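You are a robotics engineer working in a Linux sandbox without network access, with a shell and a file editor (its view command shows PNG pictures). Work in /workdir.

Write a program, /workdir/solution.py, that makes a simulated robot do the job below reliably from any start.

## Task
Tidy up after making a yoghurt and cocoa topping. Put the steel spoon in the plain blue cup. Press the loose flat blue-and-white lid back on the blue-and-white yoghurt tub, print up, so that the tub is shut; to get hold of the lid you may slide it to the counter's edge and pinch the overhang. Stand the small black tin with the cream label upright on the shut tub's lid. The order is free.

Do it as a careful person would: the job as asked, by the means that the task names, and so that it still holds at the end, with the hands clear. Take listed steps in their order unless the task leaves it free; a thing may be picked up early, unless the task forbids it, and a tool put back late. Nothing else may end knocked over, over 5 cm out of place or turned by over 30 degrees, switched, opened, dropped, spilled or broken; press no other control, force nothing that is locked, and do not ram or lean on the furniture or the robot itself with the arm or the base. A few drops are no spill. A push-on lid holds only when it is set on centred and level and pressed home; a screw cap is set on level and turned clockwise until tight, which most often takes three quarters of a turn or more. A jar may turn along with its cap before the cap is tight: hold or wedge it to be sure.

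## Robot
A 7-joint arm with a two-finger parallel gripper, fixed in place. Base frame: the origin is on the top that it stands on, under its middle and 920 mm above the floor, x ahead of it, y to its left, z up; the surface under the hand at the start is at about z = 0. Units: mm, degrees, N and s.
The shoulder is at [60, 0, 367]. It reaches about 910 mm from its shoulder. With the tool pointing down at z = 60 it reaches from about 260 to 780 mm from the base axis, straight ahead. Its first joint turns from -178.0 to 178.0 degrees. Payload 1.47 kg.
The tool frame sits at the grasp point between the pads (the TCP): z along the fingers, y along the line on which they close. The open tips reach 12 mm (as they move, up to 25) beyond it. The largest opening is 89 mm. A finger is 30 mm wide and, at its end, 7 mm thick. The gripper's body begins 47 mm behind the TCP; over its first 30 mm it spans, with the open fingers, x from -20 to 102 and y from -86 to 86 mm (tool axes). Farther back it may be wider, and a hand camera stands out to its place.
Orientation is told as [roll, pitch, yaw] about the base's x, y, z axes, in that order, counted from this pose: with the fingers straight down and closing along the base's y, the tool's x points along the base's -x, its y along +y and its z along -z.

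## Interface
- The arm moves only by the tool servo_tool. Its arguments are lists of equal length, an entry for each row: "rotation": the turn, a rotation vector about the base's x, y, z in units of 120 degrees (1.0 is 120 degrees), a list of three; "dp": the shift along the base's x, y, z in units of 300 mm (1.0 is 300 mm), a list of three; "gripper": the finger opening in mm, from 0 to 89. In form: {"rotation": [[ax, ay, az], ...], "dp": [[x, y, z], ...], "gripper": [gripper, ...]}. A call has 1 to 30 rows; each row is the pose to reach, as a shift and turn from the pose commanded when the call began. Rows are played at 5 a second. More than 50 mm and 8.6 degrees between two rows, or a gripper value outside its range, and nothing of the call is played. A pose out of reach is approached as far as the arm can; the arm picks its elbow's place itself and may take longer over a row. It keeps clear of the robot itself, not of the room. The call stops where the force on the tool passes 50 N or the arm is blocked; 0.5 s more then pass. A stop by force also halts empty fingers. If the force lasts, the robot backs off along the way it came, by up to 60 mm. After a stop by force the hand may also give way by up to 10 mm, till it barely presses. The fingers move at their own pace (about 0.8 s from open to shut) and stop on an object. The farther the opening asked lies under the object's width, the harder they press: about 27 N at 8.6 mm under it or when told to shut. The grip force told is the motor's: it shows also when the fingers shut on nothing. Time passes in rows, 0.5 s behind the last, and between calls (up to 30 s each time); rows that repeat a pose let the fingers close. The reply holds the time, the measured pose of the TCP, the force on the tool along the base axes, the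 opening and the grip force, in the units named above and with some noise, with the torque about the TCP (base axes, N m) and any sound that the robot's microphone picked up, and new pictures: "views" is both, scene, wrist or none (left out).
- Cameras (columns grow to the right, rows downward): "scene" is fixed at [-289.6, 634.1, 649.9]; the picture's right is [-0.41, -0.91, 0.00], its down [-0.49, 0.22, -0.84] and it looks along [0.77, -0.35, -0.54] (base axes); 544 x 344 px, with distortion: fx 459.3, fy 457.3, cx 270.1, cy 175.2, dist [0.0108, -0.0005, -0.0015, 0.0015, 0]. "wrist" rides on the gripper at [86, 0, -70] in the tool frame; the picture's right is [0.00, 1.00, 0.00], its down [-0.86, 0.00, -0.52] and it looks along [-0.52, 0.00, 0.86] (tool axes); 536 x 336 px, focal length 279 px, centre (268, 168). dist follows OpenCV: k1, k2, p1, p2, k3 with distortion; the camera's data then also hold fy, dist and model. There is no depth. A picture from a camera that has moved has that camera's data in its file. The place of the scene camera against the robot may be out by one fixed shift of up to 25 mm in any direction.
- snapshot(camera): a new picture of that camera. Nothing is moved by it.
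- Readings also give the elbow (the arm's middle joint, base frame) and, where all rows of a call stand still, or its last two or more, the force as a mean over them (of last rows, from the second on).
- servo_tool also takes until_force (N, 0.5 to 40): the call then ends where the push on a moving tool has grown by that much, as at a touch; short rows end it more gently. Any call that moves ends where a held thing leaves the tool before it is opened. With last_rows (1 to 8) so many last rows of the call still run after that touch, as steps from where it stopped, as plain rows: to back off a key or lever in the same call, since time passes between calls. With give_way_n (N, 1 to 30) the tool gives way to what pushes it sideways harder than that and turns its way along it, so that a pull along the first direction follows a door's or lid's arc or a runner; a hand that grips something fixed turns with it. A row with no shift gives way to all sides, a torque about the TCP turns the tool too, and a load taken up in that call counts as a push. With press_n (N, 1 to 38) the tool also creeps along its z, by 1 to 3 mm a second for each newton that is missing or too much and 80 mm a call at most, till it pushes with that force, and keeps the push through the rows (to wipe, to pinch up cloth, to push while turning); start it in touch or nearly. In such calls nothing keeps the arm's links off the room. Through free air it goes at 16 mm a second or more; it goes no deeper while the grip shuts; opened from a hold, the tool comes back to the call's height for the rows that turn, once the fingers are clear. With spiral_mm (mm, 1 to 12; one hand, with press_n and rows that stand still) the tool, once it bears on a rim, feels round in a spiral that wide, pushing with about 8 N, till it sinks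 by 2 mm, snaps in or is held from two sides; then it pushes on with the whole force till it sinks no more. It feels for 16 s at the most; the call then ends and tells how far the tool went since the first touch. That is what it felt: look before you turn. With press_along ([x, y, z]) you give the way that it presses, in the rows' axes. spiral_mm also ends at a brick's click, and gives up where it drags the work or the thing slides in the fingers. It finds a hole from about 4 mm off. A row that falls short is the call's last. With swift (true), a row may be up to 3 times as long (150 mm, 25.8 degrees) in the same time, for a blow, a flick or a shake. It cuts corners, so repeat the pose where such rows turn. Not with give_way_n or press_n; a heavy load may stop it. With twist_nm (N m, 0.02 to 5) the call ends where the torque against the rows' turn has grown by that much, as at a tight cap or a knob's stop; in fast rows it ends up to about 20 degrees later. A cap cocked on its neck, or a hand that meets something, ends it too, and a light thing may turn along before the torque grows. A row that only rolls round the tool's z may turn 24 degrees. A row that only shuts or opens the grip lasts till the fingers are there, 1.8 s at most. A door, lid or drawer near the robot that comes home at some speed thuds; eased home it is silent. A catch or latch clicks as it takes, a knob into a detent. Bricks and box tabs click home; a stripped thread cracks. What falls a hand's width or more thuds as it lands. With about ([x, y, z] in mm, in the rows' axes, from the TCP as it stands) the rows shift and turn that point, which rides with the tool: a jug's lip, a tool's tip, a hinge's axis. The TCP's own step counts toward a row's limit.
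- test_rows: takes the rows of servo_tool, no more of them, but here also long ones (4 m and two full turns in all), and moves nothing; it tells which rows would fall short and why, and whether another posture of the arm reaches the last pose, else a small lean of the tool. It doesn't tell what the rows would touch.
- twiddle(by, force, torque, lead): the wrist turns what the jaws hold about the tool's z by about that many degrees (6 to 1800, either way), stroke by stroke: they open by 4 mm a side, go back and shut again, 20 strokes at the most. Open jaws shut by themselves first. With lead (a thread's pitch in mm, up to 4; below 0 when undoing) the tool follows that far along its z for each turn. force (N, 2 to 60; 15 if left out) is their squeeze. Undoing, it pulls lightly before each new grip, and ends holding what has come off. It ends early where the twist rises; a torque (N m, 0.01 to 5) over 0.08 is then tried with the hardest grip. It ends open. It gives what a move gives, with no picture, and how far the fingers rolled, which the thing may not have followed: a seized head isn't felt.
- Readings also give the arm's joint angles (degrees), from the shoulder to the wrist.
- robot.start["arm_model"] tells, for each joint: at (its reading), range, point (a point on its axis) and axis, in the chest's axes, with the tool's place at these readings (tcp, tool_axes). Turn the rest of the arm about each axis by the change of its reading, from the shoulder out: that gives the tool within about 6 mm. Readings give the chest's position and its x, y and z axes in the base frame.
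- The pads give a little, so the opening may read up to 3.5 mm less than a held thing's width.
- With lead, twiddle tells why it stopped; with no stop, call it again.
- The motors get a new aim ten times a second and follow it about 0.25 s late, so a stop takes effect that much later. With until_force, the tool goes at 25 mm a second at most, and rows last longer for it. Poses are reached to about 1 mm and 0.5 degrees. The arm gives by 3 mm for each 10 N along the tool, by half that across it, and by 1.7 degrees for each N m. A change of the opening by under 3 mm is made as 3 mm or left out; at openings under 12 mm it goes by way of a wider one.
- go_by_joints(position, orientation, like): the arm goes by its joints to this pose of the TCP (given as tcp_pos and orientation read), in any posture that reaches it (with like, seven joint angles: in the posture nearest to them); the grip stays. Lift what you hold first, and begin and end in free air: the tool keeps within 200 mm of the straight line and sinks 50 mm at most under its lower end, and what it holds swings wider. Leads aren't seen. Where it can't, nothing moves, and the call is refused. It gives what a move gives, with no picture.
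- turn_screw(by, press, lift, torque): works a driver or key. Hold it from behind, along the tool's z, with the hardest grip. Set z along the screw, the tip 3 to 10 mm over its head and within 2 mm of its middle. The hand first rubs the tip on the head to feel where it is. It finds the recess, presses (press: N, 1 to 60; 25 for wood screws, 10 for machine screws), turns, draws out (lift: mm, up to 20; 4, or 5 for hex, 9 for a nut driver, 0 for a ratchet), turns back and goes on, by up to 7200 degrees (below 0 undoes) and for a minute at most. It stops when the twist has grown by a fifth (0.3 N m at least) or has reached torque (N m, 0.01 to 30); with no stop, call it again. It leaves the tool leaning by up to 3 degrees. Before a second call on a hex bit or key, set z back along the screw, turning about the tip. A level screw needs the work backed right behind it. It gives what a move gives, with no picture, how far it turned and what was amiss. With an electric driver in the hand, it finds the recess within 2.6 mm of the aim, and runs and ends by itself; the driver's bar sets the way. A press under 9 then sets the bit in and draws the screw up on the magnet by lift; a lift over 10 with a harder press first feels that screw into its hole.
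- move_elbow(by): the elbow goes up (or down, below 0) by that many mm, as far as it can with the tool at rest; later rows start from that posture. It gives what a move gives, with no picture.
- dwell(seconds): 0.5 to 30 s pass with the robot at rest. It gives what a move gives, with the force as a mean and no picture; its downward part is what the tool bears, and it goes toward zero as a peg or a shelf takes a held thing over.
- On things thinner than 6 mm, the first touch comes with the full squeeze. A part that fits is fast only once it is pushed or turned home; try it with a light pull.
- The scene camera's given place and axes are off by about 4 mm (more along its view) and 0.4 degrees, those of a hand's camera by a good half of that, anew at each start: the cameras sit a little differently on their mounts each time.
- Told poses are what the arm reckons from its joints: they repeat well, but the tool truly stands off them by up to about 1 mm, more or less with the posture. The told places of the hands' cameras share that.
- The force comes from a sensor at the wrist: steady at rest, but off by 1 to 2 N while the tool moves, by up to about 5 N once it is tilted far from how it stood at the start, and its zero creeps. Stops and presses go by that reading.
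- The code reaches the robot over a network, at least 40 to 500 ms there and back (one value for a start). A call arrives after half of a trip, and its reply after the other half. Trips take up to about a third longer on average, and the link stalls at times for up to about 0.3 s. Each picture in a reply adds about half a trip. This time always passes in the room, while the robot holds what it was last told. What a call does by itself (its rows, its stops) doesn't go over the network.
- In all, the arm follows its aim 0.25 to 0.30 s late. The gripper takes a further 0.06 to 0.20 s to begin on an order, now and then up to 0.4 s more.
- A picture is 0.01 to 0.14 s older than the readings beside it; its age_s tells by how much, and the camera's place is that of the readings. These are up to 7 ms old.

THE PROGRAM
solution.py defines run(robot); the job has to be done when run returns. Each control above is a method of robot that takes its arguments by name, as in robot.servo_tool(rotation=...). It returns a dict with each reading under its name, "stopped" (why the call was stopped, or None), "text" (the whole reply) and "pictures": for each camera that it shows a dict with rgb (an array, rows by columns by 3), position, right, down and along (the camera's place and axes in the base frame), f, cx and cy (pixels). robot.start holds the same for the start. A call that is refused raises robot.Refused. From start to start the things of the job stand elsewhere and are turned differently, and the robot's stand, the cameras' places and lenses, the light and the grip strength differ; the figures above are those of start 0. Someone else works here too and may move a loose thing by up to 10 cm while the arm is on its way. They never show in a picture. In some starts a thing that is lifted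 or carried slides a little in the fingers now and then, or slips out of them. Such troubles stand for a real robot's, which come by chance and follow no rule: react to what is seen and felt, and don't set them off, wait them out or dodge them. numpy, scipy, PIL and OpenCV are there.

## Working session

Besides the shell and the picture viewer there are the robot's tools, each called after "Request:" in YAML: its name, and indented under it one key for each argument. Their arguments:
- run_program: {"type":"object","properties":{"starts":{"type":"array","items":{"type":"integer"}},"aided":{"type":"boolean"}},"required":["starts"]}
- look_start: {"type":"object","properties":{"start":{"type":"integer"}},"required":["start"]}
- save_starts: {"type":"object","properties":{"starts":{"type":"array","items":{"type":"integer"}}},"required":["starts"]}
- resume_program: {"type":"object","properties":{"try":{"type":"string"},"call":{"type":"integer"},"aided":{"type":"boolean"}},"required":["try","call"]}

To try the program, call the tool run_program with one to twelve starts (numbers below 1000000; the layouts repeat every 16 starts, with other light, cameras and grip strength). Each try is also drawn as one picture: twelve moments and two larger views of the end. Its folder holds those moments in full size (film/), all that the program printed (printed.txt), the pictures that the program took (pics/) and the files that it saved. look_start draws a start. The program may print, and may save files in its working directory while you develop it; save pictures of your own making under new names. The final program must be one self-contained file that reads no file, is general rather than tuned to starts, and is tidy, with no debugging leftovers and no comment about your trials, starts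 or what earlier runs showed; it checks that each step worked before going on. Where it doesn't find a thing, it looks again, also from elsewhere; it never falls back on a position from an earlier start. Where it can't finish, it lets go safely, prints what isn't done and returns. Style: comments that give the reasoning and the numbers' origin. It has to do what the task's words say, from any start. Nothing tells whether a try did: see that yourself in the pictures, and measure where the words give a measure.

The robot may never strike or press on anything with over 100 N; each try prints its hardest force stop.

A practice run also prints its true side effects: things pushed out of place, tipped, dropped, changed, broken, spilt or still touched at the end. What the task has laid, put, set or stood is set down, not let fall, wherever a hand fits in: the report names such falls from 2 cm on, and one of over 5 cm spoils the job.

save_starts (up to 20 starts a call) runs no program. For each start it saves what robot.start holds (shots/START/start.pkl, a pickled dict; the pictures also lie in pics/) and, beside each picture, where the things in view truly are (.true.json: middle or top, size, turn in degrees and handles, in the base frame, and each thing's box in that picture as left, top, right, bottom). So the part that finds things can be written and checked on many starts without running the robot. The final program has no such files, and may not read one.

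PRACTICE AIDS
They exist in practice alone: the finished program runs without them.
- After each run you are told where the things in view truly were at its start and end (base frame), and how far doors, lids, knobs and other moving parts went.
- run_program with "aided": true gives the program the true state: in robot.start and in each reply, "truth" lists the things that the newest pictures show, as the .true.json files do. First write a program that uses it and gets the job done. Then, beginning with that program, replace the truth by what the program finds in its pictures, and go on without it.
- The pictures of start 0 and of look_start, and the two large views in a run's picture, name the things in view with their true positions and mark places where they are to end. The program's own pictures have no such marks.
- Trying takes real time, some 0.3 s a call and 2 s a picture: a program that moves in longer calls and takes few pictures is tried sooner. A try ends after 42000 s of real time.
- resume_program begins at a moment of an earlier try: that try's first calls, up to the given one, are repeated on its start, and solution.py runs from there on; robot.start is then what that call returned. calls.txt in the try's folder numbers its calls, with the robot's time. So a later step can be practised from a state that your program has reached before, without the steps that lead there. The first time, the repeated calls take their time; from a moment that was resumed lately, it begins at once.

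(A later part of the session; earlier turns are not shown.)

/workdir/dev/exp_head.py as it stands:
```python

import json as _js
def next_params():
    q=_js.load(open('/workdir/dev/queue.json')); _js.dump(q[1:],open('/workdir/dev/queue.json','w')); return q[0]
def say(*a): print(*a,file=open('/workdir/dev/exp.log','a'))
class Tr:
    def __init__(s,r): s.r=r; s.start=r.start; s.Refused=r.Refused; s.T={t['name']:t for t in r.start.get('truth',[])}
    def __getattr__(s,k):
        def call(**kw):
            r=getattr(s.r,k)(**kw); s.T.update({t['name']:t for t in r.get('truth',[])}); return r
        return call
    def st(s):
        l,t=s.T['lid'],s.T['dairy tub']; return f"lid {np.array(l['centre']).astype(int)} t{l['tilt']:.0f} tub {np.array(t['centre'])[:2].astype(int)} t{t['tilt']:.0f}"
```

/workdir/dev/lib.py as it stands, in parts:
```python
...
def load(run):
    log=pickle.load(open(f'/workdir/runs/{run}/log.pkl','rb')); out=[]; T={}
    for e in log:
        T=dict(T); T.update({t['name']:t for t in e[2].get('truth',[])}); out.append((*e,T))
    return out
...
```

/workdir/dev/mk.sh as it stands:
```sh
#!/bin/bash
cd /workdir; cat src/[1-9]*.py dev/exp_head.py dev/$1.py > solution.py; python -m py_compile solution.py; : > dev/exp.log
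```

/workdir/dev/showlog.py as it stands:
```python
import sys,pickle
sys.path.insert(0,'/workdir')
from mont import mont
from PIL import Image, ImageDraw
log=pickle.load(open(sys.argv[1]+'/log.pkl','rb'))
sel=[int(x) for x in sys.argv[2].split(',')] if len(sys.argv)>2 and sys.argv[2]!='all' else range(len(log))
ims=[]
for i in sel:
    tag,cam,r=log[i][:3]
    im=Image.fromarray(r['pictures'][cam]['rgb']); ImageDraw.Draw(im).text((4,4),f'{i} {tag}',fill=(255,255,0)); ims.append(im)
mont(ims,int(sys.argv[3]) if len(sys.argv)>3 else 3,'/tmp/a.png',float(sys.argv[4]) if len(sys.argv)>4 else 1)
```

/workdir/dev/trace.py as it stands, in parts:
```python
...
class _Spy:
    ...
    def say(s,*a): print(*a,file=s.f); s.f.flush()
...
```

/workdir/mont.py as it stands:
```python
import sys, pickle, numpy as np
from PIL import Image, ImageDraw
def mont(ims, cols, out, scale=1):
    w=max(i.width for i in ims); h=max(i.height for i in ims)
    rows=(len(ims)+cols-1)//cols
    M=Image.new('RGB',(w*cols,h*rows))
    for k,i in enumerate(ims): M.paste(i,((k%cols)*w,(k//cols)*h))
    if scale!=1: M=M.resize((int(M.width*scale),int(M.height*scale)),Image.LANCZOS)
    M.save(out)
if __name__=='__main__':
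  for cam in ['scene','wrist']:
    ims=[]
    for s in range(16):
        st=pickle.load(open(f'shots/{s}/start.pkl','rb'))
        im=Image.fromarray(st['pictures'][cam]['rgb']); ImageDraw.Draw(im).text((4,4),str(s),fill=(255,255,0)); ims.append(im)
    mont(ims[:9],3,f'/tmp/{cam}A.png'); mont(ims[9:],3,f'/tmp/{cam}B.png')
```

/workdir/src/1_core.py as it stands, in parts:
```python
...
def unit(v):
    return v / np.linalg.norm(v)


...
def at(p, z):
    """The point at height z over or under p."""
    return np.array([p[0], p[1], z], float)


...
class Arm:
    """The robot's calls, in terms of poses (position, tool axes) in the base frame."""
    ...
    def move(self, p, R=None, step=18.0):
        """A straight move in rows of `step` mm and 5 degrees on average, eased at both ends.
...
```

Request:
run_program:
  starts: [55,56,57,58,59,60,61,62,63]
  aided: true

```text
start 55: the program ran to its end; ended at 323 s after 159 calls; force stops 0; side effects: none; picture: runs/051_start55/film.png
truly, at the start (base frame, mm): cupping spoon middle [370.0, 331.0, 7.0], turned -90.0 degrees; bean cup middle [538.0, 403.0, 43.0], turned 143.0 degrees; dairy tub middle [421.0, 656.0, 55.0], turned -129.0 degrees; cocoa tin middle [786.0, 419.0, 43.0], turned -160.0 degrees; lid middle [330.0, 471.0, 5.0], turned -90.0 degrees
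truly, at the end (base frame, mm): cupping spoon middle [545.0, 435.0, 74.0], turned -100.0 degrees; bean cup middle [538.0, 403.0, 43.0], turned 143.0 degrees; lid middle [421.0, 656.0, 108.0], turned -65.0 degrees; cocoa tin lid middle [422.0, 656.0, 213.0], turned -124.0 degrees
truly, parts that move: kettle lid turns from 0 (shut) to 82 (open) degrees: -0 at the start, -0 to -0 on the way, -0 at the end; kettle switch turns from 0 (shut) to 14 (open) degrees: -0 at the start, -0 to -0 on the way, -0 at the end; shop grinder run switch turns from 8 (shut) to -8 (open) degrees: 8 at the start, 8 to 8 on the way, 8 at the end; bottle fridge door turns from 0 (shut) to 100 (open) degrees: 0 at the start, 0 to 0 on the way, 0 at the end
All is done.

start 56: the program ran to its end; ended at 541 s after 265 calls; force stops 0; side effects: none; picture: runs/051_start56/film.png
truly, at the start (base frame, mm): cupping spoon middle [518.0, 91.0, 7.0], turned 92.0 degrees; bean cup middle [709.0, 38.0, 43.0], turned 33.0 degrees; dairy tub middle [812.0, 307.0, 55.0], turned 68.0 degrees; cocoa tin middle [919.0, -11.0, 43.0], turned 106.0 degrees; lid middle [680.0, 214.0, 5.0], turned -135.0 degrees; kettle lid middle [574.0, -297.0, 215.0], turned to -0.0 degrees (shut 0.0, open 82.0); kettle middle [562.0, -322.0, 114.0], turned -115.0 degrees; kettle switch middle [464.0, -303.0, 38.0], turned to -0.0 degrees (shut 0.0, open 14.0); kettle base middle [575.0, -293.0, 12.0], turned -115.0 degrees; coffee box middle [815.0, -246.0, 85.0], turned -143.0 degrees
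truly, at the end (base frame, mm): cupping spoon middle [724.0, 10.0, 74.0], turned 119.0 degrees; bean cup middle [708.0, 38.0, 43.0], turned 33.0 degrees; dairy tub middle [812.0, 307.0, 55.0], turned 67.0 degrees; cocoa tin middle [813.0, 306.0, 155.0], turned 138.0 degrees; lid middle [812.0, 307.0, 108.0], turned -122.0 degrees; cocoa tin lid middle [813.0, 306.0, 213.0], turned 138.0 degrees
truly, parts that move: kettle lid turns from 0 (shut) to 82 (open) degrees: -0 at the start, -0 to -0 on the way, -0 at the end; kettle switch turns from 0 (shut) to 14 (open) degrees: -0 at the start, -0 to -0 on the way, -0 at the end; bottle fridge door turns from 0 (shut) to 100 (open) degrees: 0 at the start, 0 to 0 on the way, 0 at the end
stow_spoon: stopped in row 8: the held thing left the tool; the commanded pose is now the measured one
All is done.

start 57: the program ran to its end; ended at 379 s after 162 calls; force stops 0; side effects: none; picture: runs/051_start57/film.png
truly, at the start (base frame, mm): cupping spoon middle [513.0, -1.0, 7.0], turned 3.0 degrees; bean cup middle [690.0, -188.0, 43.0], turned -3.0 degrees; dairy tub middle [738.0, 272.0, 55.0], turned 55.0 degrees; cocoa tin middle [890.0, -107.0, 43.0], turned -44.0 degrees; lid middle [635.0, 168.0, 5.0], turned -135.0 degrees; kettle lid middle [529.0, -342.0, 215.0], turned to -0.0 degrees (shut 0.0, open 82.0); kettle middle [516.0, -367.0, 114.0], turned -115.0 degrees; kettle switch middle [419.0, -348.0, 38.0], turned to -0.0 degrees (shut 0.0, open 14.0); kettle base middle [530.0, -339.0, 12.0], turned -115.0 degrees; coffee box middle [769.0, -291.0, 85.0], turned -143.0 degrees
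truly, at the end (base frame, mm): cupping spoon middle [691.0, -220.0, 73.0], turned 85.0 degrees; bean cup middle [690.0, -188.0, 43.0], turned -3.0 degrees; dairy tub middle [738.0, 272.0, 55.0], turned 55.0 degrees; cocoa tin middle [732.0, 269.0, 155.0], turned -75.0 degrees; lid middle [738.0, 272.0, 108.0], turned -117.0 degrees; cocoa tin lid middle [732.0, 269.0, 213.0], turned -75.0 degrees
truly, parts that move: kettle lid turns from 0 (shut) to 82 (open) degrees: -0 at the start, -0 to -0 on the way, -0 at the end; kettle switch turns from 0 (shut) to 14 (open) degrees: -0 at the start, -0 to -0 on the way, -0 at the end; bottle fridge door turns from 0 (shut) to 100 (open) degrees: 0 at the start, 0 to 0 on the way, 0 at the end
All is done.

start 58: the program ran to its end; ended at 315 s after 161 calls; force stops 0; side effects: none; picture: runs/051_start58/film.png
truly, at the start (base frame, mm): cupping spoon middle [561.0, 21.0, 7.0], turned 79.0 degrees; bean cup middle [710.0, -52.0, 43.0], turned -24.0 degrees; dairy tub middle [825.0, 117.0, 55.0], turned -174.0 degrees; cocoa tin middle [903.0, -39.0, 43.0], turned -64.0 degrees; lid middle [687.0, 161.0, 5.0], turned -135.0 degrees
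truly, at the end (base frame, mm): cupping spoon middle [712.0, -85.0, 74.0], turned 95.0 degrees; bean cup middle [710.0, -52.0, 43.0], turned -24.0 degrees; dairy tub middle [825.0, 117.0, 55.0], turned -174.0 degrees; cocoa tin middle [826.0, 119.0, 155.0], turned -48.0 degrees; lid middle [825.0, 117.0, 108.0], turned -129.0 degrees; cocoa tin lid middle [826.0, 119.0, 213.0], turned -48.0 degrees; recipe block middle [1047.0, -14.0, 95.0], turned -135.0 degrees
truly, parts that move: kettle lid turns from 0 (shut) to 82 (open) degrees: -0 at the start, -0 to -0 on the way, -0 at the end; kettle switch turns from 0 (shut) to 14 (open) degrees: -0 at the start, -0 to -0 on the way, -0 at the end; bottle fridge door turns from 0 (shut) to 100 (open) degrees: 0 at the start, 0 to 0 on the way, 0 at the end
All is done.

start 59: the program ran to its end; ended at 358 s after 176 calls; force stops 0; side effects: none; picture: runs/051_start59/film.png
truly, at the start (base frame, mm): cupping spoon middle [567.0, -30.0, 7.0], turned 0.0 degrees; bean cup middle [814.0, 36.0, 43.0], turned -8.0 degrees; dairy tub middle [355.0, 74.0, 55.0], turned -173.0 degrees; cocoa tin middle [460.0, 217.0, 43.0], turned 22.0 degrees; lid middle [427.0, -70.0, 5.0], turned 0.0 degrees; cocoa tin lid middle [460.0, 217.0, 100.0], turned 22.0 degrees; coffee box middle [657.0, 350.0, 85.0], turned -8.0 degrees; kettle lid middle [863.0, 216.0, 215.0], turned to -0.0 degrees (shut 0.0, open 82.0)
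truly, at the end (base frame, mm): cupping spoon middle [846.0, 52.0, 75.0], turned -151.0 degrees; bean cup middle [814.0, 36.0, 43.0], turned -8.0 degrees; dairy tub middle [355.0, 74.0, 55.0], turned -174.0 degrees; cocoa tin middle [355.0, 75.0, 155.0], turned 5.0 degrees; lid middle [355.0, 74.0, 108.0], turned 27.0 degrees; cocoa tin lid middle [355.0, 75.0, 213.0], turned 5.0 degrees
truly, parts that move: kettle lid turns from 0 (shut) to 82 (open) degrees: -0 at the start, -0 to -0 on the way, -0 at the end; kettle switch turns from 0 (shut) to 14 (open) degrees: -0 at the start, -0 to -0 on the way, -0 at the end; bottle fridge door turns from 0 (shut) to 100 (open) degrees: 0 at the start, 0 to 0 on the way, 0 at the end
stow_spoon: the spoon is not where it was
All is done.

start 60: the program ran to its end; ended at 482 s after 195 calls; force stops 0; side effects: none; picture: runs/051_start60/film.png
truly, at the start (base frame, mm): cupping spoon middle [351.0, -428.0, 7.0], turned 90.0 degrees; bean cup middle [499.0, -252.0, 43.0], turned -80.0 degrees; dairy tub middle [190.0, -195.0, 55.0], turned 121.0 degrees; cocoa tin middle [480.0, -2.0, 43.0], turned 103.0 degrees; lid middle [236.0, -334.0, 5.0], turned -45.0 degrees; cocoa tin lid middle [480.0, -2.0, 100.0], turned 103.0 degrees; coffee box middle [695.0, -200.0, 85.0], turned -53.0 degrees; recipe block middle [368.0, 127.0, 95.0], turned -45.0 degrees; kettle lid middle [746.0, -441.0, 215.0], turned to -0.0 degrees (shut 0.0, open 82.0)
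truly, at the end (base frame, mm): cupping spoon middle [516.0, -218.0, 76.0], turned -111.0 degrees; bean cup middle [499.0, -252.0, 43.0], turned -80.0 degrees; lid middle [190.0, -195.0, 108.0], turned -39.0 degrees; cocoa tin lid middle [164.0, -213.0, 213.0], turned 59.0 degrees
truly, parts that move: kettle lid turns from 0 (shut) to 82 (open) degrees: -0 at the start, -0 to -0 on the way, -0 at the end; kettle switch turns from 0 (shut) to 14 (open) degrees: -0 at the start, -0 to -0 on the way, -0 at the end; shop grinder run switch turns from 8 (shut) to -8 (open) degrees: 8 at the start, 8 to 8 on the way, 8 at the end; bottle fridge door turns from 0 (shut) to 100 (open) degrees: 0 at the start, 0 to 0 on the way, 0 at the end
stow_spoon: stopped in row 6: the held thing left the tool; the commanded pose is now the measured one
All is done.

start 61: the program ran to its end; ended at 370 s after 174 calls; force stops 0; side effects: none; picture: runs/051_start61/film.png
truly, at the start (base frame, mm): cupping spoon middle [370.0, 329.0, 7.0], turned -90.0 degrees; bean cup middle [547.0, 359.0, 43.0], turned -133.0 degrees; dairy tub middle [448.0, 657.0, 55.0], turned 69.0 degrees; cocoa tin middle [747.0, 431.0, 43.0], turned 138.0 degrees; lid middle [330.0, 469.0, 5.0], turned -90.0 degrees
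truly, at the end (base frame, mm): cupping spoon middle [555.0, 393.0, 75.0], turned -102.0 degrees; bean cup middle [547.0, 359.0, 43.0], turned -133.0 degrees; cocoa tin middle [449.0, 657.0, 155.0], turned 157.0 degrees; lid middle [448.0, 657.0, 108.0], turned -66.0 degrees; cocoa tin lid middle [449.0, 657.0, 213.0], turned 157.0 degrees; recipe block middle [750.0, 730.0, 95.0], turned -90.0 degrees
truly, parts that move: kettle lid turns from 0 (shut) to 82 (open) degrees: -0 at the start, -0 to -0 on the way, -0 at the end; kettle switch turns from 0 (shut) to 14 (open) degrees: -0 at the start, -0 to -0 on the way, -0 at the end; shop grinder run switch turns from 8 (shut) to -8 (open) degrees: 8 at the start, 8 to 8 on the way, 8 at the end; bottle fridge door turns from 0 (shut) to 100 (open) degrees: 0 at the start, 0 to 0 on the way, 0 at the end
stow_spoon: the spoon is not where it was
All is done.

start 62: the program ran to its end; ended at 405 s after 183 calls; force stops 0; side effects: none; picture: runs/051_start62/film.png
truly, at the start (base frame, mm): cupping spoon middle [611.0, 34.0, 7.0], turned 55.0 degrees; bean cup middle [776.0, 46.0, 43.0], turned 51.0 degrees; dairy tub middle [837.0, 262.0, 55.0], turned 136.0 degrees; cocoa tin middle [728.0, -163.0, 43.0], turned -25.0 degrees; lid middle [696.0, 229.0, 5.0], turned -135.0 degrees
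truly, at the end (base frame, mm): cupping spoon middle [792.0, 18.0, 73.0], turned 120.0 degrees; bean cup middle [776.0, 46.0, 43.0], turned 51.0 degrees; lid middle [837.0, 261.0, 108.0], turned -134.0 degrees; cocoa tin lid middle [832.0, 260.0, 213.0], turned -3.0 degrees
truly, parts that move: kettle lid turns from 0 (shut) to 82 (open) degrees: -0 at the start, -0 to -0 on the way, -0 at the end; kettle switch turns from 0 (shut) to 14 (open) degrees: -0 at the start, -0 to -0 on the way, -0 at the end
stow_spoon: the fingers did not close on the spoon
All is done.

start 63: the program ran to its end; ended at 371 s after 180 calls; force stops 0; side effects: none; picture: runs/051_start63/film.png
truly, at the start (base frame, mm): cupping spoon middle [536.0, 33.0, 7.0], turned 140.0 degrees; bean cup middle [678.0, -122.0, 43.0], turned 30.0 degrees; dairy tub middle [689.0, 77.0, 55.0], turned 145.0 degrees; cocoa tin middle [866.0, -172.0, 43.0], turned 124.0 degrees; lid middle [637.0, 212.0, 5.0], turned -135.0 degrees; kettle lid middle [530.0, -298.0, 215.0], turned to -0.0 degrees (shut 0.0, open 82.0); kettle switch middle [420.0, -304.0, 38.0], turned to -0.0 degrees (shut 0.0, open 14.0); kettle middle [518.0, -323.0, 114.0], turned -115.0 degrees; kettle base middle [531.0, -295.0, 12.0], turned -115.0 degrees
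truly, at the end (base frame, mm): cupping spoon middle [670.0, -154.0, 73.0], turned 72.0 degrees; bean cup middle [678.0, -122.0, 43.0], turned 31.0 degrees; lid middle [689.0, 77.0, 108.0], turned -141.0 degrees; cocoa tin lid middle [691.0, 78.0, 213.0], turned 104.0 degrees; kettle lid middle [530.0, -298.0, 215.0], turned to -0.0 degrees (shut 0.0, open 82.0)
truly, parts that move: kettle lid turns from 0 (shut) to 82 (open) degrees: -0 at the start, -0 to -0 on the way, -0 at the end; kettle switch turns from 0 (shut) to 14 (open) degrees: -0 at the start, -0 to -0 on the way, -0 at the end; bottle fridge door turns from 0 (shut) to 100 (open) degrees: 0 at the start, 0 to 0 on the way, 0 at the end
All is done.
```

```bash
cd /workdir && python dev/sum.py 051 | cut -c1-420
```

```text
051_start55 t 323.0 lid:20.9 lid:21.1 lid:20.5 lid:16.7  hold [-0. -1.3 65.7] 1.5 /[ 1.2, -0. , 64.5] lid:3.6 0N@142.0 11N@141.4 17N@140.1* 12N@140.1 6N@140.3 2N@140.6 f39.0 f73.1 f73.8 f39.0 spoon:38.3 tin:70.6
051_start56 t 541.0 lid:23.6 lid:23.6 lid:8.1 lid:17.5  hold [ 0. -0.4 65.7] 0.5 /[ 0.3, -0.5, 65.1] lid:4.8 0N@142.7 10N@142.2 19N@142.2 26N@142.0 2N@141.8*B 1N@141.8 f39.0 f59.0 f113.1 f39.0 tin:58.7 spoon:35.8 
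    ! stopped in row 8: the held thing left the tool; the commanded pose is @232
    spoon:35.9
051_start57 t 378.0 lid:22.8 lid:23.1 lid:9.3 lid:14.8  hold [-0. -0.4 65.7] 0.5 /[-2. , 0.6, 67.1] lid:3.4 1N@145.0 1N@142.5 10N@142.1 19N@141.8 25N@140.7* 20N@140.7 12N@140.8 6N@140.9 3N@140.8 f93.5 f33.5 f33.5 f93.5 spoon:79.4 tin:33.3
051_start58 t 314.5 lid:23.4 lid:23.4 lid:13.8 lid:15.4  hold [-0. -0.4 65.7] 0.5 /[-2. , 0.4, 65.4] lid:4.0 1N@142.6 10N@142.1 19N@141.9 25N@140.9* 20N@141.0 12N@141.2 6N@141.4 3N@141.4 f37.7 f50.5 f52.9 f37.9 spoon:38.1 tin:51.4
051_start59 t 358.2 lid:18.7 lid:20.2 lid:24.2 lid:20.5  hold [ 0. -0.9 65.7] 1.0 /[ 2.1, 0.6, 65.3] lid:6.9 0N@142.3 12N@141.8 19N@141.6 26N@140.4* 18N@140.5 10N@140.6 4N@140.7 3N@140.9 f113.9 f39.5 f39.5 f114.0 spoon:85.6 
    ! the spoon is not where it was @117
    tin:41.0 spoon:70.5
051_start60 t 481.1 lid:18.6 lid:19.7 lid:7.6 lid:30.4  hold [-0. -0.9 65.7] 1.0 /[ 2.1, -0.3, 63.1] lid:11.0 1N@143.4 13N@143.0 19N@142.8 25N@141.8* 19N@141.8 10N@142.0 4N@142.3 1N@142.3 f40.2 f58.6 f58.6 f40.2 spoon:39.3 
    ! stopped in row 6: the held thing left the tool; the commanded pose is @137
    tin:56.7 spoon:38.0
051_start61 t 369.3 lid:20.5 lid:20.8 lid:20.2 lid:16.8  hold [ 0. -0.9 65.7] 1.0 /[-0.2, 0.2, 64.8] lid:3.8 1N@142.3 10N@141.6 18N@140.7* 11N@140.8 5N@140.9 3N@141.1 f39.0 f37.6 f37.6 f39.0 spoon:39.4 
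    ! the spoon is not where it was @115
    tin:38.0 spoon:40.0
051_start62 t 404.3 lid:24.9 lid:25.2 lid:17.0 lid:19.5  hold [ 0. 1.3 65.7] -1.5 /[-0.2, 2. , 65. ] ease lid:5.1 1N@145.4 3N@144.9 4N@143.1 10N@142.7 19N@142.1 25N@141.0* 20N@141.1 13N@141.2 5N@141.5 2N@141.6 f38.8 f64.0 f64.0 f38.8 spoon:38.9 
    ! the fingers did not close on the spoon @124
    tin:34.9 spoon:37.1
051_start63 t 370.4 lid:24.7 lid:23.0 lid:12.7 lid:16.4  hold [ 0. 0.4 65.7] 0.5 /[ 0.8, -1. , 63.9] lid:3.0 1N@143.0 0N@141.1 10N@140.3 18N@139.8 25N@138.3* 19N@138.2 13N@138.1 6N@138.3 3N@138.4 f44.8 f52.2 f52.2 f52.3 spoon:45.5 tin:52.1
```

```bash
cd /workdir && F='s/ q \[[^]]*\]//; s/  */ /g; s/\[cocoa tin lid.*//'; for r in 60 57 62; do echo == $r; grep -B2 -A22 "plans the tin" runs/051_start$r/trace.txt | sed -e "$F" | grep -v can_follow | cut -c1-200; done
```

```text
== 60
 seen spoon [ 360. -362.7 6. ] 0.81 err [ 6.2 -1.7]
 seen lid [ 191.9 -195.3 113. ] 1.00 err [ 1.9 -0.3]
 plans the tin [(56.7, [82.0, 60.0, 235.0]), (57.1, [72.0, 60.0, 235.0]), (57.9, [82.0, 60.0, 280.0]), (58.3, [92.0, 60.0, 235.0])] [ -36. 16. 6. 126. 53. 78. -144.] cam [-1.55 -2. -0.8 0.13 -0.02 0.0
144 jump<stand_tin t 365.5 [467.0, -116.6, 309.9] F [-0.3, 0.2, 0.2] w 88.9 
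145 grip<stand_tin t 367.0 [467.2, -117.6, 309.8] F [-0.4, 0.0, 0.3] w 83.7 
147 move<visit<stand_tin t 370.5 [472.2, -78.4, 117.4] F [0.0, -0.1, 0.4] w 83.7 
148 glance<stand_tin PIC 41 
 seen tin [482.1 -2.6 115. ] 0.90 err [ 2.1 -0.6]
149 move<visit<stand_tin t 373.2 [474.4, -53.3, 81.6] F [-0.2, -0.3, 1.0] w 83.7 
150 glance<stand_tin PIC 42 
 seen tin [482. -2.9 115. ] 0.90 err [ 2. -0.9]
151 feel<creep<stand_tin t 377.4 [481.1, -11.2, 57.1] F [-0.2, -0.1, 0.6] w 83.7 
152 grip<take<stand_tin t 379.7 [481.1, -11.4, 57.1] F [-0.1, -0.3, 0.6] w 69.9 [cocoa tin [482 -2 43] tilt 0 yaw 102.0] 
153 move<visit<stand_tin t 381.0 [481.1, -10.0, 86.8] F [0.0, -0.1, -0.8] w 69.9 [cocoa tin [482 0 72] tilt 1 yaw 102.0] 
154 move<visit<stand_tin t 383.8 [478.2, -31.0, 235.1] F [0.0, -0.1, -1.1] w 69.2 [cocoa tin [476 -38 209] tilt 22 yaw 108.0] 
156 move<visit<carry<stand_tin t 389.8 [135.8, -233.4, 234.9] F [0.5, -0.2, -0.7] w 69.2 [cocoa tin [ 129 -238 209] tilt 23 yaw 61.0] 
157 move<visit<stand_tin t 391.5 [185.5, -199.9, 215.4] F [0.3, -0.6, -0.7] w 69.2 [cocoa tin [ 178 -204 189] tilt 23 yaw 61.0] 
158 feel<stand_tin t 395.3 [185.6, -200.6, 191.7] F [-0.1, -0.8, 0.8] w 69.2 stopped in row 14: the force on the tool changed by as much [cocoa tin [ 179 -204 166] tilt 23 yaw 61.0] 
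 seen tin [ 191.9 -195.3 228. ] 1.00 err [12.9 8.7]
159 grip<let_go<stand_tin t 397.1 [185.6, -200.7, 191.7] F [0.0, -0.7, 0.8] w 88.9 [cocoa tin [ 173 -208 162] tilt 14 yaw 59.0] 
160 move<leave<let_go<stand_tin t 399.2 [124.1, -241.1, 212.6] F [0.5, -0.3, 0.4] w 88.9 [cocoa tin [ 164 -213 155] tilt 0 yaw 59.0] 
161 move<leave<let_go<stand_tin t 401.8 [108.2, -252.3, 340.2] F [0.1, -0.2, 0.4] w 88.9 
162 jump<view<find<tin_on_tub<stand_tin t 403.8 [161.0, -216.6, 373.9] F [0.4, 0.1, -0.1] w 88.9 
== 57
138 view<find<stand_tin PIC 34 
 seen lid [738.6 273.3 113. ] 1.00 err [0.6 1.3]
 plans the tin [(33.3, [-36.0, 66.0, 235.0]), (34.4, [-36.0, 66.0, 280.0]), (35.1, [-26.0, 66.0, 235.0]), (36.3, [-26.0, 66.0, 280.0])] [ -3. 55. 1. 69. -100. 32. 116.] cam [ 0.1 0.05 -4.58 0.19 -0.03
139 jump<stand_tin t 329.4 [792.9, -34.2, 310.4] F [-0.1, -0.1, 2.7] w 88.8 
140 grip<stand_tin t 330.9 [792.9, -34.2, 310.3] F [-0.2, 0.0, 2.4] w 83.5 
142 move<visit<stand_tin t 334.7 [826.6, -57.2, 109.5] F [-0.1, 0.3, 2.5] w 83.5 
143 glance<stand_tin PIC 35 
 seen tin [ 890.3 -104.4 115. ] 0.89 err [0.3 2.6]
144 move<visit<stand_tin t 337.6 [846.8, -72.8, 77.3] F [-0.2, 0.1, 2.4] w 83.5 
145 glance<stand_tin PIC 36 
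 seen tin [ 890.7 -104.9 115. ] 0.89 err [0.7 2.1]
146 feel<creep<stand_tin t 342.0 [883.9, -100.6, 57.0] F [0.0, 0.2, 2.5] w 83.5 
147 grip<take<stand_tin t 344.3 [883.9, -100.5, 57.1] F [0.2, -0.2, 2.5] w 68.9 
148 move<visit<stand_tin t 345.8 [883.5, -99.8, 86.2] F [0.1, 0.4, 1.7] w 68.9 [cocoa tin [ 890 -106 72] tilt 0 yaw -44.0] 
149 move<visit<stand_tin t 348.5 [869.3, -88.9, 235.6] F [-0.1, 0.1, 1.6] w 68.4 [cocoa tin [863 -86 209] tilt 23 yaw -43.0] 
151 move<visit<carry<stand_tin t 355.0 [687.0, 318.6, 234.4] F [-0.2, 0.4, 1.3] w 67.9 [cocoa tin [682 322 208] tilt 22 yaw -49.0] 
152 move<visit<stand_tin t 356.7 [732.8, 278.5, 214.7] F [-0.6, 0.0, 1.3] w 67.9 [cocoa tin [728 282 188] tilt 22 yaw -49.0] 
153 feel<stand_tin t 360.3 [732.8, 278.8, 192.4] F [-0.4, 0.3, 1.9] w 67.9 stopped in row 13: the force on the tool changed by as much [cocoa tin [728 282 166] tilt 22 yaw -49.0] 
 seen tin [738.6 273.3 228. ] 1.00 err [10.6 -8.7]
154 grip<let_go<stand_tin t 362.0 [732.8, 278.8, 192.4] F [-0.4, -0.1, 2.8] w 88.8 [cocoa tin [732 269 155] tilt 0 yaw -75.0] 
155 move<leave<let_go<stand_tin t 364.1 [673.7, 330.2, 204.9] F [-0.4, -0.1, 2.4] w 88.8 
156 move<leave<let_go<stand_tin t 366.7 [659.4, 342.8, 340.3] F [-0.5, -0.1, 2.5] w 88.8 
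157 jump<view<find<tin_on_tub<stand_tin t 370.1 [703.3, 259.8, 373.8] F [0.4, 0.4, 0.4] w 88.8 
== 62
130 view<find<stand_tin PIC 32 
 seen lid [837.2 260.7 113. ] 1.00 err [ 0.2 -0.3]
 plans the tin [(34.9, [-59.0, 66.0, 235.0]), (35.4, [-69.0, 66.0, 235.0]), (35.9, [-59.0, 66.0, 280.0]), (36.2, [-49.0, 66.0, 235.0])] [ 5. 35. -5. 102. -92. 51. 132.] cam [-0.13 -0.09 -0.73 -0.07 0.
131 jump<stand_tin t 295.0 [666.6, -59.8, 309.7] F [0.8, 0.0, -0.3] w 88.8 
132 grip<stand_tin t 296.4 [666.6, -59.8, 309.7] F [0.8, 0.0, -0.4] w 83.7 
134 move<visit<stand_tin t 299.8 [686.2, -94.2, 110.1] F [0.8, 0.4, 0.0] w 83.7 
135 glance<stand_tin PIC 33 
 seen tin [ 728.1 -164.1 115. ] 0.66 err [ 0.1 -1.1]
136 move<visit<stand_tin t 302.3 [700.8, -117.7, 77.7] F [1.2, 0.4, -0.3] w 83.7 
137 glance<stand_tin PIC 34 
 seen tin [ 727.8 -163.9 115. ] 0.64 err [-0.2 -0.9]
138 feel<creep<stand_tin t 306.1 [723.1, -157.0, 55.5] F [0.7, 0.1, -0.3] w 83.7 
139 grip<take<stand_tin t 308.2 [723.3, -156.6, 56.0] F [0.6, 0.4, 0.2] w 66.9 [cocoa tin [ 727 -163 43] tilt 0 yaw -25.0] 
140 move<visit<stand_tin t 309.4 [723.7, -157.8, 86.8] F [0.7, 0.2, -1.5] w 66.9 [cocoa tin [ 728 -165 73] tilt 0 yaw -25.0] 
141 move<visit<stand_tin t 312.0 [713.8, -139.4, 235.7] F [0.9, 0.6, -1.4] w 66.4 [cocoa tin [ 715 -141 205] tilt 20 yaw -21.0] 
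143 move<visit<carry<stand_tin t 318.0 [774.8, 287.5, 234.7] F [0.8, 0.2, -1.0] w 66.4 [cocoa tin [776 287 204] tilt 20 yaw 15.0] 
144 move<visit<stand_tin t 319.6 [830.1, 264.2, 214.7] F [0.7, 0.1, -1.0] w 66.4 [cocoa tin [832 263 184] tilt 19 yaw 15.0] 
145 feel<stand_tin t 323.0 [829.9, 263.7, 194.7] F [0.9, 0.2, 0.3] w 66.4 stopped in row 13: the force on the tool changed by as much [cocoa tin [832 263 164] tilt 19 yaw 15.0] 
 seen tin [837.2 260.7 228. ] 1.00 err [ 5.2 -2.3]
146 grip<let_go<stand_tin t 324.6 [829.9, 263.7, 194.8] F [0.7, 0.2, 0.2] w 88.8 [cocoa tin [832 260 155] tilt 0 yaw -3.0] 
147 move<leave<let_go<stand_tin t 326.5 [757.5, 294.5, 204.4] F [1.0, 0.3, 0.2] w 88.8 
148 move<leave<let_go<stand_tin t 328.9 [740.9, 302.8, 341.1] F [0.8, 0.0, -0.1] w 88.8 
149 jump<view<find<tin_on_tub<stand_tin t 332.2 [801.8, 248.9, 374.2] F [0.5, 0.3, 0.4] w 88.8 
```

```bash
cd /workdir && F='s/ q \[[^]]*\]//; s/  */ /g; s/\[cocoa tin lid.*//'; echo == 56; awk '/^[0-9]/{n=$2; sub(/^[a-z_]*</,"",n); if(n!=p){printf "%s %s; ", $1, n; p=n}}' runs/051_start56/trace.txt | cut -c1-3000; echo; grep -A16 -m1 "plans the spoon" runs/051_start62/trace.txt | sed -e "$F" | cut -c1-200;  grep -A16 -m1 "plans the spoon" runs/051_start60/trace.txt | sed -e "$F" | cut -c1-220
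```

```text
== 56
1 get_bearings; 3 view<first_sight_of_lid<get_bearings; 4 first_sight_of_lid<get_bearings; 5 view<survey<get_bearings; 6 survey<get_bearings; 7 view<survey<get_bearings; 8 survey<get_bearings; 9 view<survey<get_bearings; 10 survey<get_bearings; 11 view<survey<get_bearings; 12 survey<get_bearings; 13 view<survey<get_bearings; 14 survey<get_bearings; 15 view<survey<get_bearings; 19 survey<get_bearings; 20 view<survey<get_bearings; 21 survey<get_bearings; 22 view<survey<get_bearings; 23 survey<get_bearings; 24 calibrate<get_bearings; 27 get_bearings; 28 calibrate<get_bearings; 29 get_bearings; 30 calibrate<get_bearings; 31 get_bearings; 32 calibrate<get_bearings; 35 get_bearings; 36 calibrate<get_bearings; 37 get_bearings; 38 calibrate<get_bearings; 39 get_bearings; 40 view<find<shut_tub; 41 find<shut_tub; 42 push_lid<shut_tub; 45 visit<push_lid<shut_tub; 46 push_lid<shut_tub; 47 visit<push_lid<shut_tub; 48 creep<push_lid<shut_tub; 49 push_lid<shut_tub; 50 leave<push_lid<shut_tub; 54 view<find<shut_tub; 56 find<shut_tub; 57 view<survey<find<shut_tub; 58 survey<find<shut_tub; 59 view<survey<find<shut_tub; 60 survey<find<shut_tub; 61 view<survey<find<shut_tub; 62 survey<find<shut_tub; 63 view<survey<find<shut_tub; 64 survey<find<shut_tub; 65 view<survey<find<shut_tub; 66 survey<find<shut_tub; 67 view<survey<find<shut_tub; 68 survey<find<shut_tub; 69 view<survey<find<shut_tub; 70 survey<find<shut_tub; 71 view<survey<find<shut_tub; 72 survey<find<shut_tub; 73 view<find<shut_tub; 74 find<shut_tub; 75 view<survey<find<shut_tub; 76 survey<find<shut_tub; 77 view<survey<find<shut_tub; 78 survey<find<shut_tub; 79 view<survey<find<shut_tub; 80 survey<find<shut_tub; 81 view<survey<find<shut_tub; 82 survey<find<shut_tub; 83 view<survey<find<shut_tub; 84 survey<find<shut_tub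; 85 view<survey<find<shut_tub; 86 survey<find<shut_tub; 87 view<survey<find<shut_tub; 88 survey<find<shut_tub; 89 view<survey<find<shut_tub; 90 survey<find<shut_tub; 91 view<find<shut_tub; 92 find<shut_tub; 93 view<find<shut_tub; 94 find<shut_tub; 95 cover_tub<shut_tub; 98 visit<cover_tub<shut_tub; 99 cover_tub<shut_tub; 100 visit<cover_tub<shut_tub; 101 creep<cover_tub<shut_tub; 102 take<cover_tub<shut_tub; 103 visit<cover_tub<shut_tub; 106 shut_tub; 107 carry<cover_tub<shut_tub; 108 visit<carry<cover_tub<shut_tub; 109 visit<cover_tub<shut_tub; 110 shut_tub; 111 visit<cover_tub<shut_tub; 112 shut_tub; 113 visit<cover_tub<shut_tub; 114 cover_tub<shut_tub; 116 ease<cover_tub<shut_tub; 117 cover_tub<shut_tub; 118 ease<cover_tub<shut_tub; 119 shut_tub; 120 cover_tub<shut_tub; 121 ease<cover_tub<shut_tub; 122 let_go<cover_tub<shut_tub; 123 leave<let_go<cover_tub<shut_tub; 126 view<find<shut_tub; 128 find<shut_tub; 129 press_lid<shut_tub; 132 visit<press_lid<shut_tub; 134 press_lid<shut_tub; 141 leave<press_lid<shut_tub; 143 view<find<tin_on_tub<stand_tin; 145 find<tin_on_tub<stand_tin; 146 view<find<stand_tin; 147 find<stand_tin; 148 stand_tin; 151 visit<stand_tin; 152 stand_tin; 153 visit<stand_

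 plans the spoon [(38.9, [0, 260]), (40.3, [0, 330]), (44.9, [-6, 260]), (44.9, [6, 260])] [ 1. 15. -0. 109. 0. 56. 126.] cam [-0.13 -0.09 -0.73 -0.07 0.2 0.02]
115 jump<stow_spoon t 257.6 [595.1, 12.2, 310.2] F [-0.1, 0.0, -0.2] w 88.8 
116 grip<stow_spoon t 259.5 [595.1, 12.1, 310.4] F [0.0, -0.1, -0.1] w 29.7 
117 can_follow<stow_spoon every row is in reach
118 move<visit<stow_spoon t 262.2 [595.0, 11.7, 169.0] F [0.3, -0.2, 0.1] w 29.7 
119 glance<stow_spoon PIC 29 
 seen spoon [649.1 87.3 6. ] 1.00 err [-0.3 -1.6]
120 move<visit<stow_spoon t 264.8 [589.4, 3.4, 69.3] F [0.1, -0.1, 0.0] w 29.7 
121 glance<stow_spoon PIC 30 
 seen spoon [649. 87.6 6. ] 0.83 err [-0.4 -1.3]
122 feel<stow_spoon t 270.9 [589.7, 3.4, 25.2] F [0.1, 0.1, 0.4] w 29.7 stopped in row 23: the force on the tool changed by as much [cupping spoon [539 57 7] tilt 0 yaw 85.0]
123 move<visit<stow_spoon t 271.9 [589.1, 3.1, 26.6] F [0.2, -0.3, 0.1] w 29.7 
124 grip<take<stow_spoon t 273.5 [589.3, 3.5, 26.5] F [0.1, -0.2, 0.2] w 0.0 
 RECOVER <run_path>.Trouble: the fingers did not close on the spoon
125 move<leave<recover t 277.5 [563.9, 3.4, 309.9] F [0.1, 0.1, -0.5] w 0.0 
126 jump<view<find<tin_on_tub<stand_tin t 279.9 [700.7, -138.5, 315.4] F [0.6, 0.0, 0.2] w 0.0 
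127 grip<view<find<tin_on_tub<stand_tin t 282.1 [700.5, -138.3, 315.4] F [0.6, 0.0, 0.2] w 88.8 
 plans the spoon [(39.3, [0, 260]), (40.7, [0, 330]), (45.2, [6, 260]), (45.4, [-6, 260])] [-58. 19. -0. 104. 0. 57. 33.] cam [-1.55 -2. -0.8 0.13 -0.02 0.08]
127 jump<stow_spoon t 323.9 [354.1, -455.2, 309.5] F [0.0, 0.1, -0.3] w 88.9 
128 grip<stow_spoon t 325.9 [354.3, -454.8, 309.6] F [0.2, 0.2, -0.2] w 29.6 
129 can_follow<stow_spoon every row is in reach
130 move<visit<stow_spoon t 329.0 [352.8, -455.0, 170.4] F [0.3, 0.2, 0.4] w 29.6 
131 glance<stow_spoon PIC 37 
 seen spoon [ 353.7 -363.5 6. ] 1.00 err [ 2.7 -2.5]
132 move<visit<stow_spoon t 331.8 [353.2, -466.9, 69.0] F [0.3, -0.1, -0.1] w 29.6 
133 glance<stow_spoon PIC 38 
 seen spoon [ 352.8 -362.9 6. ] 1.00 err [ 1.8 -1.9]
134 feel<stow_spoon t 338.1 [352.8, -465.9, 25.9] F [0.5, -0.1, 0.5] w 29.6 stopped in row 23: the force on the tool changed by as much 
135 move<visit<stow_spoon t 339.3 [352.9, -465.9, 27.0] F [0.3, 0.1, -0.1] w 29.6 
136 grip<take<stow_spoon t 341.0 [352.9, -465.8, 26.9] F [0.5, 0.0, 0.0] w 3.9 [cupping spoon [ 353 -428 7] tilt 5 yaw 90.0]
137 move<visit<stow_spoon t 343.0 [352.1, -465.8, 104.3] F [0.3, 0.1, -0.6] w 0.0 stopped in row 6: the held thing left the tool; the commande [cupping spoon [ 355 -428 7] tilt 0 yaw 91.0]
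 RECOVER <run_path>.Trouble: stopped in row 6: the held thing left the tool; the commanded pose is now the measured one
138 move<leave<recover t 346.4 [337.7, -442.8, 309.8] F [0.1, 0.0, -0.2] w 0.0 
139 jump<view<find<tin_on_tub<stand_tin t 351.1 [464.8, -34.4, 315.8] F [0.3, -0.2, 0.3] w 0.0 
```

```bash
cd /workdir && for r in 051_start60 051_start57 051_start62 050_start52; do echo == $r; grep -A22 "plans the tin" runs/$r/trace.txt | grep "cocoa tin lid" | sed -E 's/<[^ ]* t [0-9.]+//; s/ q \[[^]]*\]//; s/  */ /g; s/stopped in.*much//' | cut -c1-220; done; python - <<'E'
import pickle
L=pickle.load(open('/workdir/runs/051_start60/log.pkl','rb'))
for t in L[42][2]['truth']:
    if 'cocoa' in t['name']: print(t)
E
python dev/showlog.py runs/051_start60 41,42,43 3 1
```

```text
== 051_start60
152 grip [481.1, -11.4, 57.1] F [-0.1, -0.3, 0.6] w 69.9 [cocoa tin [482 -2 43] tilt 0 yaw 102.0] [cocoa tin lid [482 -2 100] tilt 0 yaw 102.0]
153 move [481.1, -10.0, 86.8] F [0.0, -0.1, -0.8] w 69.9 [cocoa tin [482 0 72] tilt 1 yaw 102.0] [cocoa tin lid [482 -1 130] tilt 1 yaw 102.0]
154 move [478.2, -31.0, 235.1] F [0.0, -0.1, -1.1] w 69.2 [cocoa tin [476 -38 209] tilt 22 yaw 108.0] [cocoa tin lid [479 -16 263] tilt 22 yaw 108.0]
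156 move [135.8, -233.4, 234.9] F [0.5, -0.2, -0.7] w 69.2 [cocoa tin [ 129 -238 209] tilt 23 yaw 61.0] [cocoa tin lid [ 147 -225 262] tilt 23 yaw 61.0]
157 move [185.5, -199.9, 215.4] F [0.3, -0.6, -0.7] w 69.2 [cocoa tin [ 178 -204 189] tilt 23 yaw 61.0] [cocoa tin lid [ 197 -191 243] tilt 23 yaw 61.0]
158 feel [185.6, -200.6, 191.7] F [-0.1, -0.8, 0.8] w 69.2  [cocoa tin [ 179 -204 166] tilt 23 yaw 61.0] [cocoa tin lid [ 197 -192 219] tilt 23 yaw 61.0]
159 grip [185.6, -200.7, 191.7] F [0.0, -0.7, 0.8] w 88.9 [cocoa tin [ 173 -208 162] tilt 14 yaw 59.0] [cocoa tin lid [ 185 -201 219] tilt 14 yaw 59.0]
160 move [124.1, -241.1, 212.6] F [0.5, -0.3, 0.4] w 88.9 [cocoa tin [ 164 -213 155] tilt 0 yaw 59.0] [cocoa tin lid [ 164 -213 213] tilt 0 yaw 59.0]
== 051_start57
148 move [883.5, -99.8, 86.2] F [0.1, 0.4, 1.7] w 68.9 [cocoa tin [ 890 -106 72] tilt 0 yaw -44.0] [cocoa tin lid [ 890 -106 130] tilt 0 yaw -44.0]
149 move [869.3, -88.9, 235.6] F [-0.1, 0.1, 1.6] w 68.4 [cocoa tin [863 -86 209] tilt 23 yaw -43.0] [cocoa tin lid [881 -99 262] tilt 23 yaw -43.0]
151 move [687.0, 318.6, 234.4] F [-0.2, 0.4, 1.3] w 67.9 [cocoa tin [682 322 208] tilt 22 yaw -49.0] [cocoa tin lid [698 307 261] tilt 22 yaw -49.0]
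152 move [732.8, 278.5, 214.7] F [-0.6, 0.0, 1.3] w 67.9 [cocoa tin [728 282 188] tilt 22 yaw -49.0] [cocoa tin lid [744 267 241] tilt 23 yaw -49.0]
153 feel [732.8, 278.8, 192.4] F [-0.4, 0.3, 1.9] w 67.9  [cocoa tin [728 282 166] tilt 22 yaw -49.0] [cocoa tin lid [744 267 219] tilt 22 yaw -49.0]
154 grip [732.8, 278.8, 192.4] F [-0.4, -0.1, 2.8] w 88.8 [cocoa tin [732 269 155] tilt 0 yaw -75.0] [cocoa tin lid [732 269 213] tilt 0 yaw -75.0]
== 051_start62
139 grip [723.3, -156.6, 56.0] F [0.6, 0.4, 0.2] w 66.9 [cocoa tin [ 727 -163 43] tilt 0 yaw -25.0] [cocoa tin lid [ 727 -164 100] tilt 0 yaw -25.0]
140 move [723.7, -157.8, 86.8] F [0.7, 0.2, -1.5] w 66.9 [cocoa tin [ 728 -165 73] tilt 0 yaw -25.0] [cocoa tin lid [ 728 -165 131] tilt 0 yaw -25.0]
141 move [713.8, -139.4, 235.7] F [0.9, 0.6, -1.4] w 66.4 [cocoa tin [ 715 -141 205] tilt 20 yaw -21.0] [cocoa tin lid [ 725 -157 260] tilt 20 yaw -21.0]
143 move [774.8, 287.5, 234.7] F [0.8, 0.2, -1.0] w 66.4 [cocoa tin [776 287 204] tilt 20 yaw 15.0] [cocoa tin lid [794 279 259] tilt 20 yaw 15.0]
144 move [830.1, 264.2, 214.7] F [0.7, 0.1, -1.0] w 66.4 [cocoa tin [832 263 184] tilt 19 yaw 15.0] [cocoa tin lid [849 256 239] tilt 19 yaw 15.0]
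145 feel [829.9, 263.7, 194.7] F [0.9, 0.2, 0.3] w 66.4  [cocoa tin [832 263 164] tilt 19 yaw 15.0] [cocoa tin lid [849 255 219] tilt 19 yaw 15.0]
146 grip [829.9, 263.7, 194.8] F [0.7, 0.2, 0.2] w 88.8 [cocoa tin [832 260 155] tilt 0 yaw -3.0] [cocoa tin lid [832 260 213] tilt 0 yaw -3.0]
== 050_start52
149 move [507.8, 466.3, 87.3] F [-1.1, -1.2, -1.9] w 66.8 [cocoa tin [518 467 73] tilt 1 yaw 2.0] [cocoa tin lid [519 467 131] tilt 1 yaw 2.0]
150 move [488.2, 466.1, 235.6] F [-1.4, -1.3, -2.1] w 66.8 [cocoa tin [498 466 221] tilt 1 yaw 2.0] [cocoa tin lid [499 466 279] tilt 1 yaw 2.0]
152 move [413.5, 615.0, 233.6] F [-0.8, -1.0, -2.3] w 66.5 [cocoa tin [423 618 213] tilt 3 yaw 18.0] [cocoa tin lid [420 617 270] tilt 3 yaw 18.0]
153 move [470.8, 634.2, 215.3] F [-0.5, -1.2, -2.7] w 66.5 [cocoa tin [481 637 194] tilt 4 yaw 18.0] [cocoa tin lid [477 636 252] tilt 4 yaw 18.0]
154 feel [470.3, 634.9, 178.6] F [-0.4, -1.0, -0.7] w 66.5  [cocoa tin [480 638 158] tilt 4 yaw 18.0] [cocoa tin lid [476 636 215] tilt 4 yaw 18.0]
155 grip [470.3, 634.9, 178.6] F [-0.5, -1.1, -1.0] w 88.8 [cocoa tin [484 640 155] tilt 0 yaw 19.0] [cocoa tin lid [484 640 213] tilt 0 yaw 19.0]
{'name': 'cocoa tin', 'centre': [480.0, -2.0, 43.0], 'size': [70.0, 70.0, 85.0], 'yaw': 103.0, 'tilt': 0, 'foot_top_z': [0.0, 85.0]}
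{'name': 'cocoa tin lid', 'centre': [480.0, -2.0, 100.0], 'size': [74.0, 74.0, 30.0], 'yaw': 103.0, 'tilt': 0, 'foot_top_z': [85.0, 115.0]}
```

View /tmp/a.png

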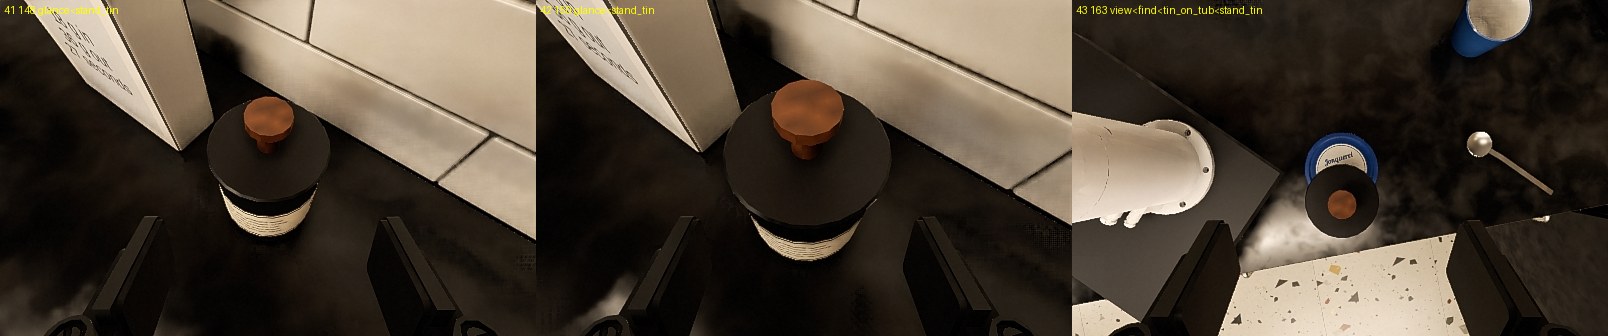

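```bash
cd /workdir && cat > dev/exp6.py <<'E'
import pickle
def run(robot):
    robot=Tr(robot); a=Arm(robot); a.opening=0.0; p0=a.p.copy(); log=[]; name=next_params(); say('==',name)
    way=unit(at(a.R[:,2],0))
    def st(tag,pic):
        if pic:
            r=robot.snapshot(camera='wrist'); log.append((tag,'wrist',r,a.reply,np.zeros(6)))
        t,c=robot.T['cocoa tin'],robot.T['cocoa tin lid']; d=np.array(t['centre'])-a.p; e=np.array(c['centre'])-t['centre']
        say(tag,a.reply['t'],round(a.p[2]),'w',a.width,a.reply['finger_force'],'ahead %.1f up %.1f'%(d@way,d[2]),'tilt',t['tilt'],c['tilt'],'cap %.1f %.1f'%(e@way,np.linalg.norm(e)),a.force,a.reply['wrist_torque'],a.reply['stopped'] or '')
    st('grip',1)
    for i,z in enumerate([87,100,110,120,130,140,150,170,200,235]):
        a.move(at(p0,z)); st(f'z{z}',i%3==0)
    a.move(a.p-100*way); st('back',1)
    pickle.dump(log,open(f'/workdir/dev/held_{name}.pkl','wb'))
E
echo '["60","57","62"]' > dev/queue.json; dev/mk.sh exp6; sed -n 150,153p runs/051_start60/calls.txt
```

```text
150 373.7 s snapshot
151 377.4 s servo_tool
152 379.7 s servo_tool
153 381.0 s servo_tool
```

Request:
resume_program:
  try: "051_start60"
  call: 152
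  aided: true

```text
start 60: the program ran to its end; ended at 399 s after 17 calls; force stops 0; side effects: cocoa tin is still touched; cocoa tin/cap is still touched; picture: runs/052_start60/film.png
truly, at the start (base frame, mm): cupping spoon middle [351.0, -428.0, 7.0], turned 90.0 degrees; bean cup middle [499.0, -252.0, 43.0], turned -80.0 degrees; dairy tub middle [190.0, -195.0, 55.0], turned 121.0 degrees; cocoa tin middle [480.0, -2.0, 43.0], turned 103.0 degrees; lid middle [236.0, -334.0, 5.0], turned -45.0 degrees; cocoa tin lid middle [480.0, -2.0, 100.0], turned 103.0 degrees; coffee box middle [695.0, -200.0, 85.0], turned -53.0 degrees; recipe block middle [368.0, 127.0, 95.0], turned -45.0 degrees; kettle lid middle [746.0, -441.0, 215.0], turned to -0.0 degrees (shut 0.0, open 82.0)
truly, at the end (base frame, mm): cupping spoon middle [355.0, -428.0, 7.0], turned 91.0 degrees; bean cup middle [499.0, -252.0, 43.0], turned -80.0 degrees; cocoa tin middle [466.0, -118.0, 209.0], turned 109.0 degrees; lid middle [190.0, -195.0, 108.0], turned -39.0 degrees; cocoa tin lid middle [469.0, -96.0, 263.0], turned 109.0 degrees; coffee box middle [695.0, -200.0, 85.0], turned -53.0 degrees; recipe block middle [368.0, 127.0, 95.0], turned -45.0 degrees; kettle lid middle [746.0, -441.0, 215.0], turned to -0.0 degrees (shut 0.0, open 82.0)
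truly, parts that move: kettle lid turns from 0 (shut) to 82 (open) degrees: -0 at the start, -0 to -0 on the way, -0 at the end; kettle switch turns from 0 (shut) to 14 (open) degrees: -0 at the start, -0 to -0 on the way, -0 at the end; shop grinder run switch turns from 8 (shut) to -8 (open) degrees: 8 at the start, 8 to 8 on the way, 8 at the end; bottle fridge door turns from 0 (shut) to 100 (open) degrees: 0 at the start, 0 to 0 on the way, 0 at the end
```

Request:
resume_program:
  try: "051_start57"
  call: 147
  aided: true

```text
start 57: the program ran to its end; ended at 364 s after 17 calls; force stops 0; side effects: cocoa tin is still touched; cocoa tin/cap is still touched; picture: runs/053_start57/film.png
truly, at the start (base frame, mm): cupping spoon middle [513.0, -1.0, 7.0], turned 3.0 degrees; bean cup middle [690.0, -188.0, 43.0], turned -3.0 degrees; dairy tub middle [738.0, 272.0, 55.0], turned 55.0 degrees; cocoa tin middle [890.0, -107.0, 43.0], turned -44.0 degrees; lid middle [635.0, 168.0, 5.0], turned -135.0 degrees; kettle lid middle [529.0, -342.0, 215.0], turned to -0.0 degrees (shut 0.0, open 82.0); kettle middle [516.0, -367.0, 114.0], turned -115.0 degrees; kettle switch middle [419.0, -348.0, 38.0], turned to -0.0 degrees (shut 0.0, open 14.0); kettle base middle [530.0, -339.0, 12.0], turned -115.0 degrees; coffee box middle [769.0, -291.0, 85.0], turned -143.0 degrees
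truly, at the end (base frame, mm): cupping spoon middle [691.0, -220.0, 73.0], turned 85.0 degrees; bean cup middle [690.0, -188.0, 43.0], turned -3.0 degrees; dairy tub middle [738.0, 272.0, 55.0], turned 55.0 degrees; cocoa tin middle [797.0, -39.0, 208.0], turned -44.0 degrees; lid middle [738.0, 272.0, 108.0], turned -117.0 degrees; cocoa tin lid middle [816.0, -53.0, 261.0], turned -44.0 degrees; recipe block middle [1047.0, -14.0, 95.0], turned -135.0 degrees; coffee box middle [769.0, -291.0, 85.0], turned -143.0 degrees; kettle lid middle [529.0, -342.0, 215.0], turned to -0.0 degrees (shut 0.0, open 82.0)
truly, parts that move: kettle lid turns from 0 (shut) to 82 (open) degrees: -0 at the start, -0 to -0 on the way, -0 at the end; kettle switch turns from 0 (shut) to 14 (open) degrees: -0 at the start, -0 to -0 on the way, -0 at the end; bottle fridge door turns from 0 (shut) to 100 (open) degrees: 0 at the start, 0 to 0 on the way, 0 at the end
```

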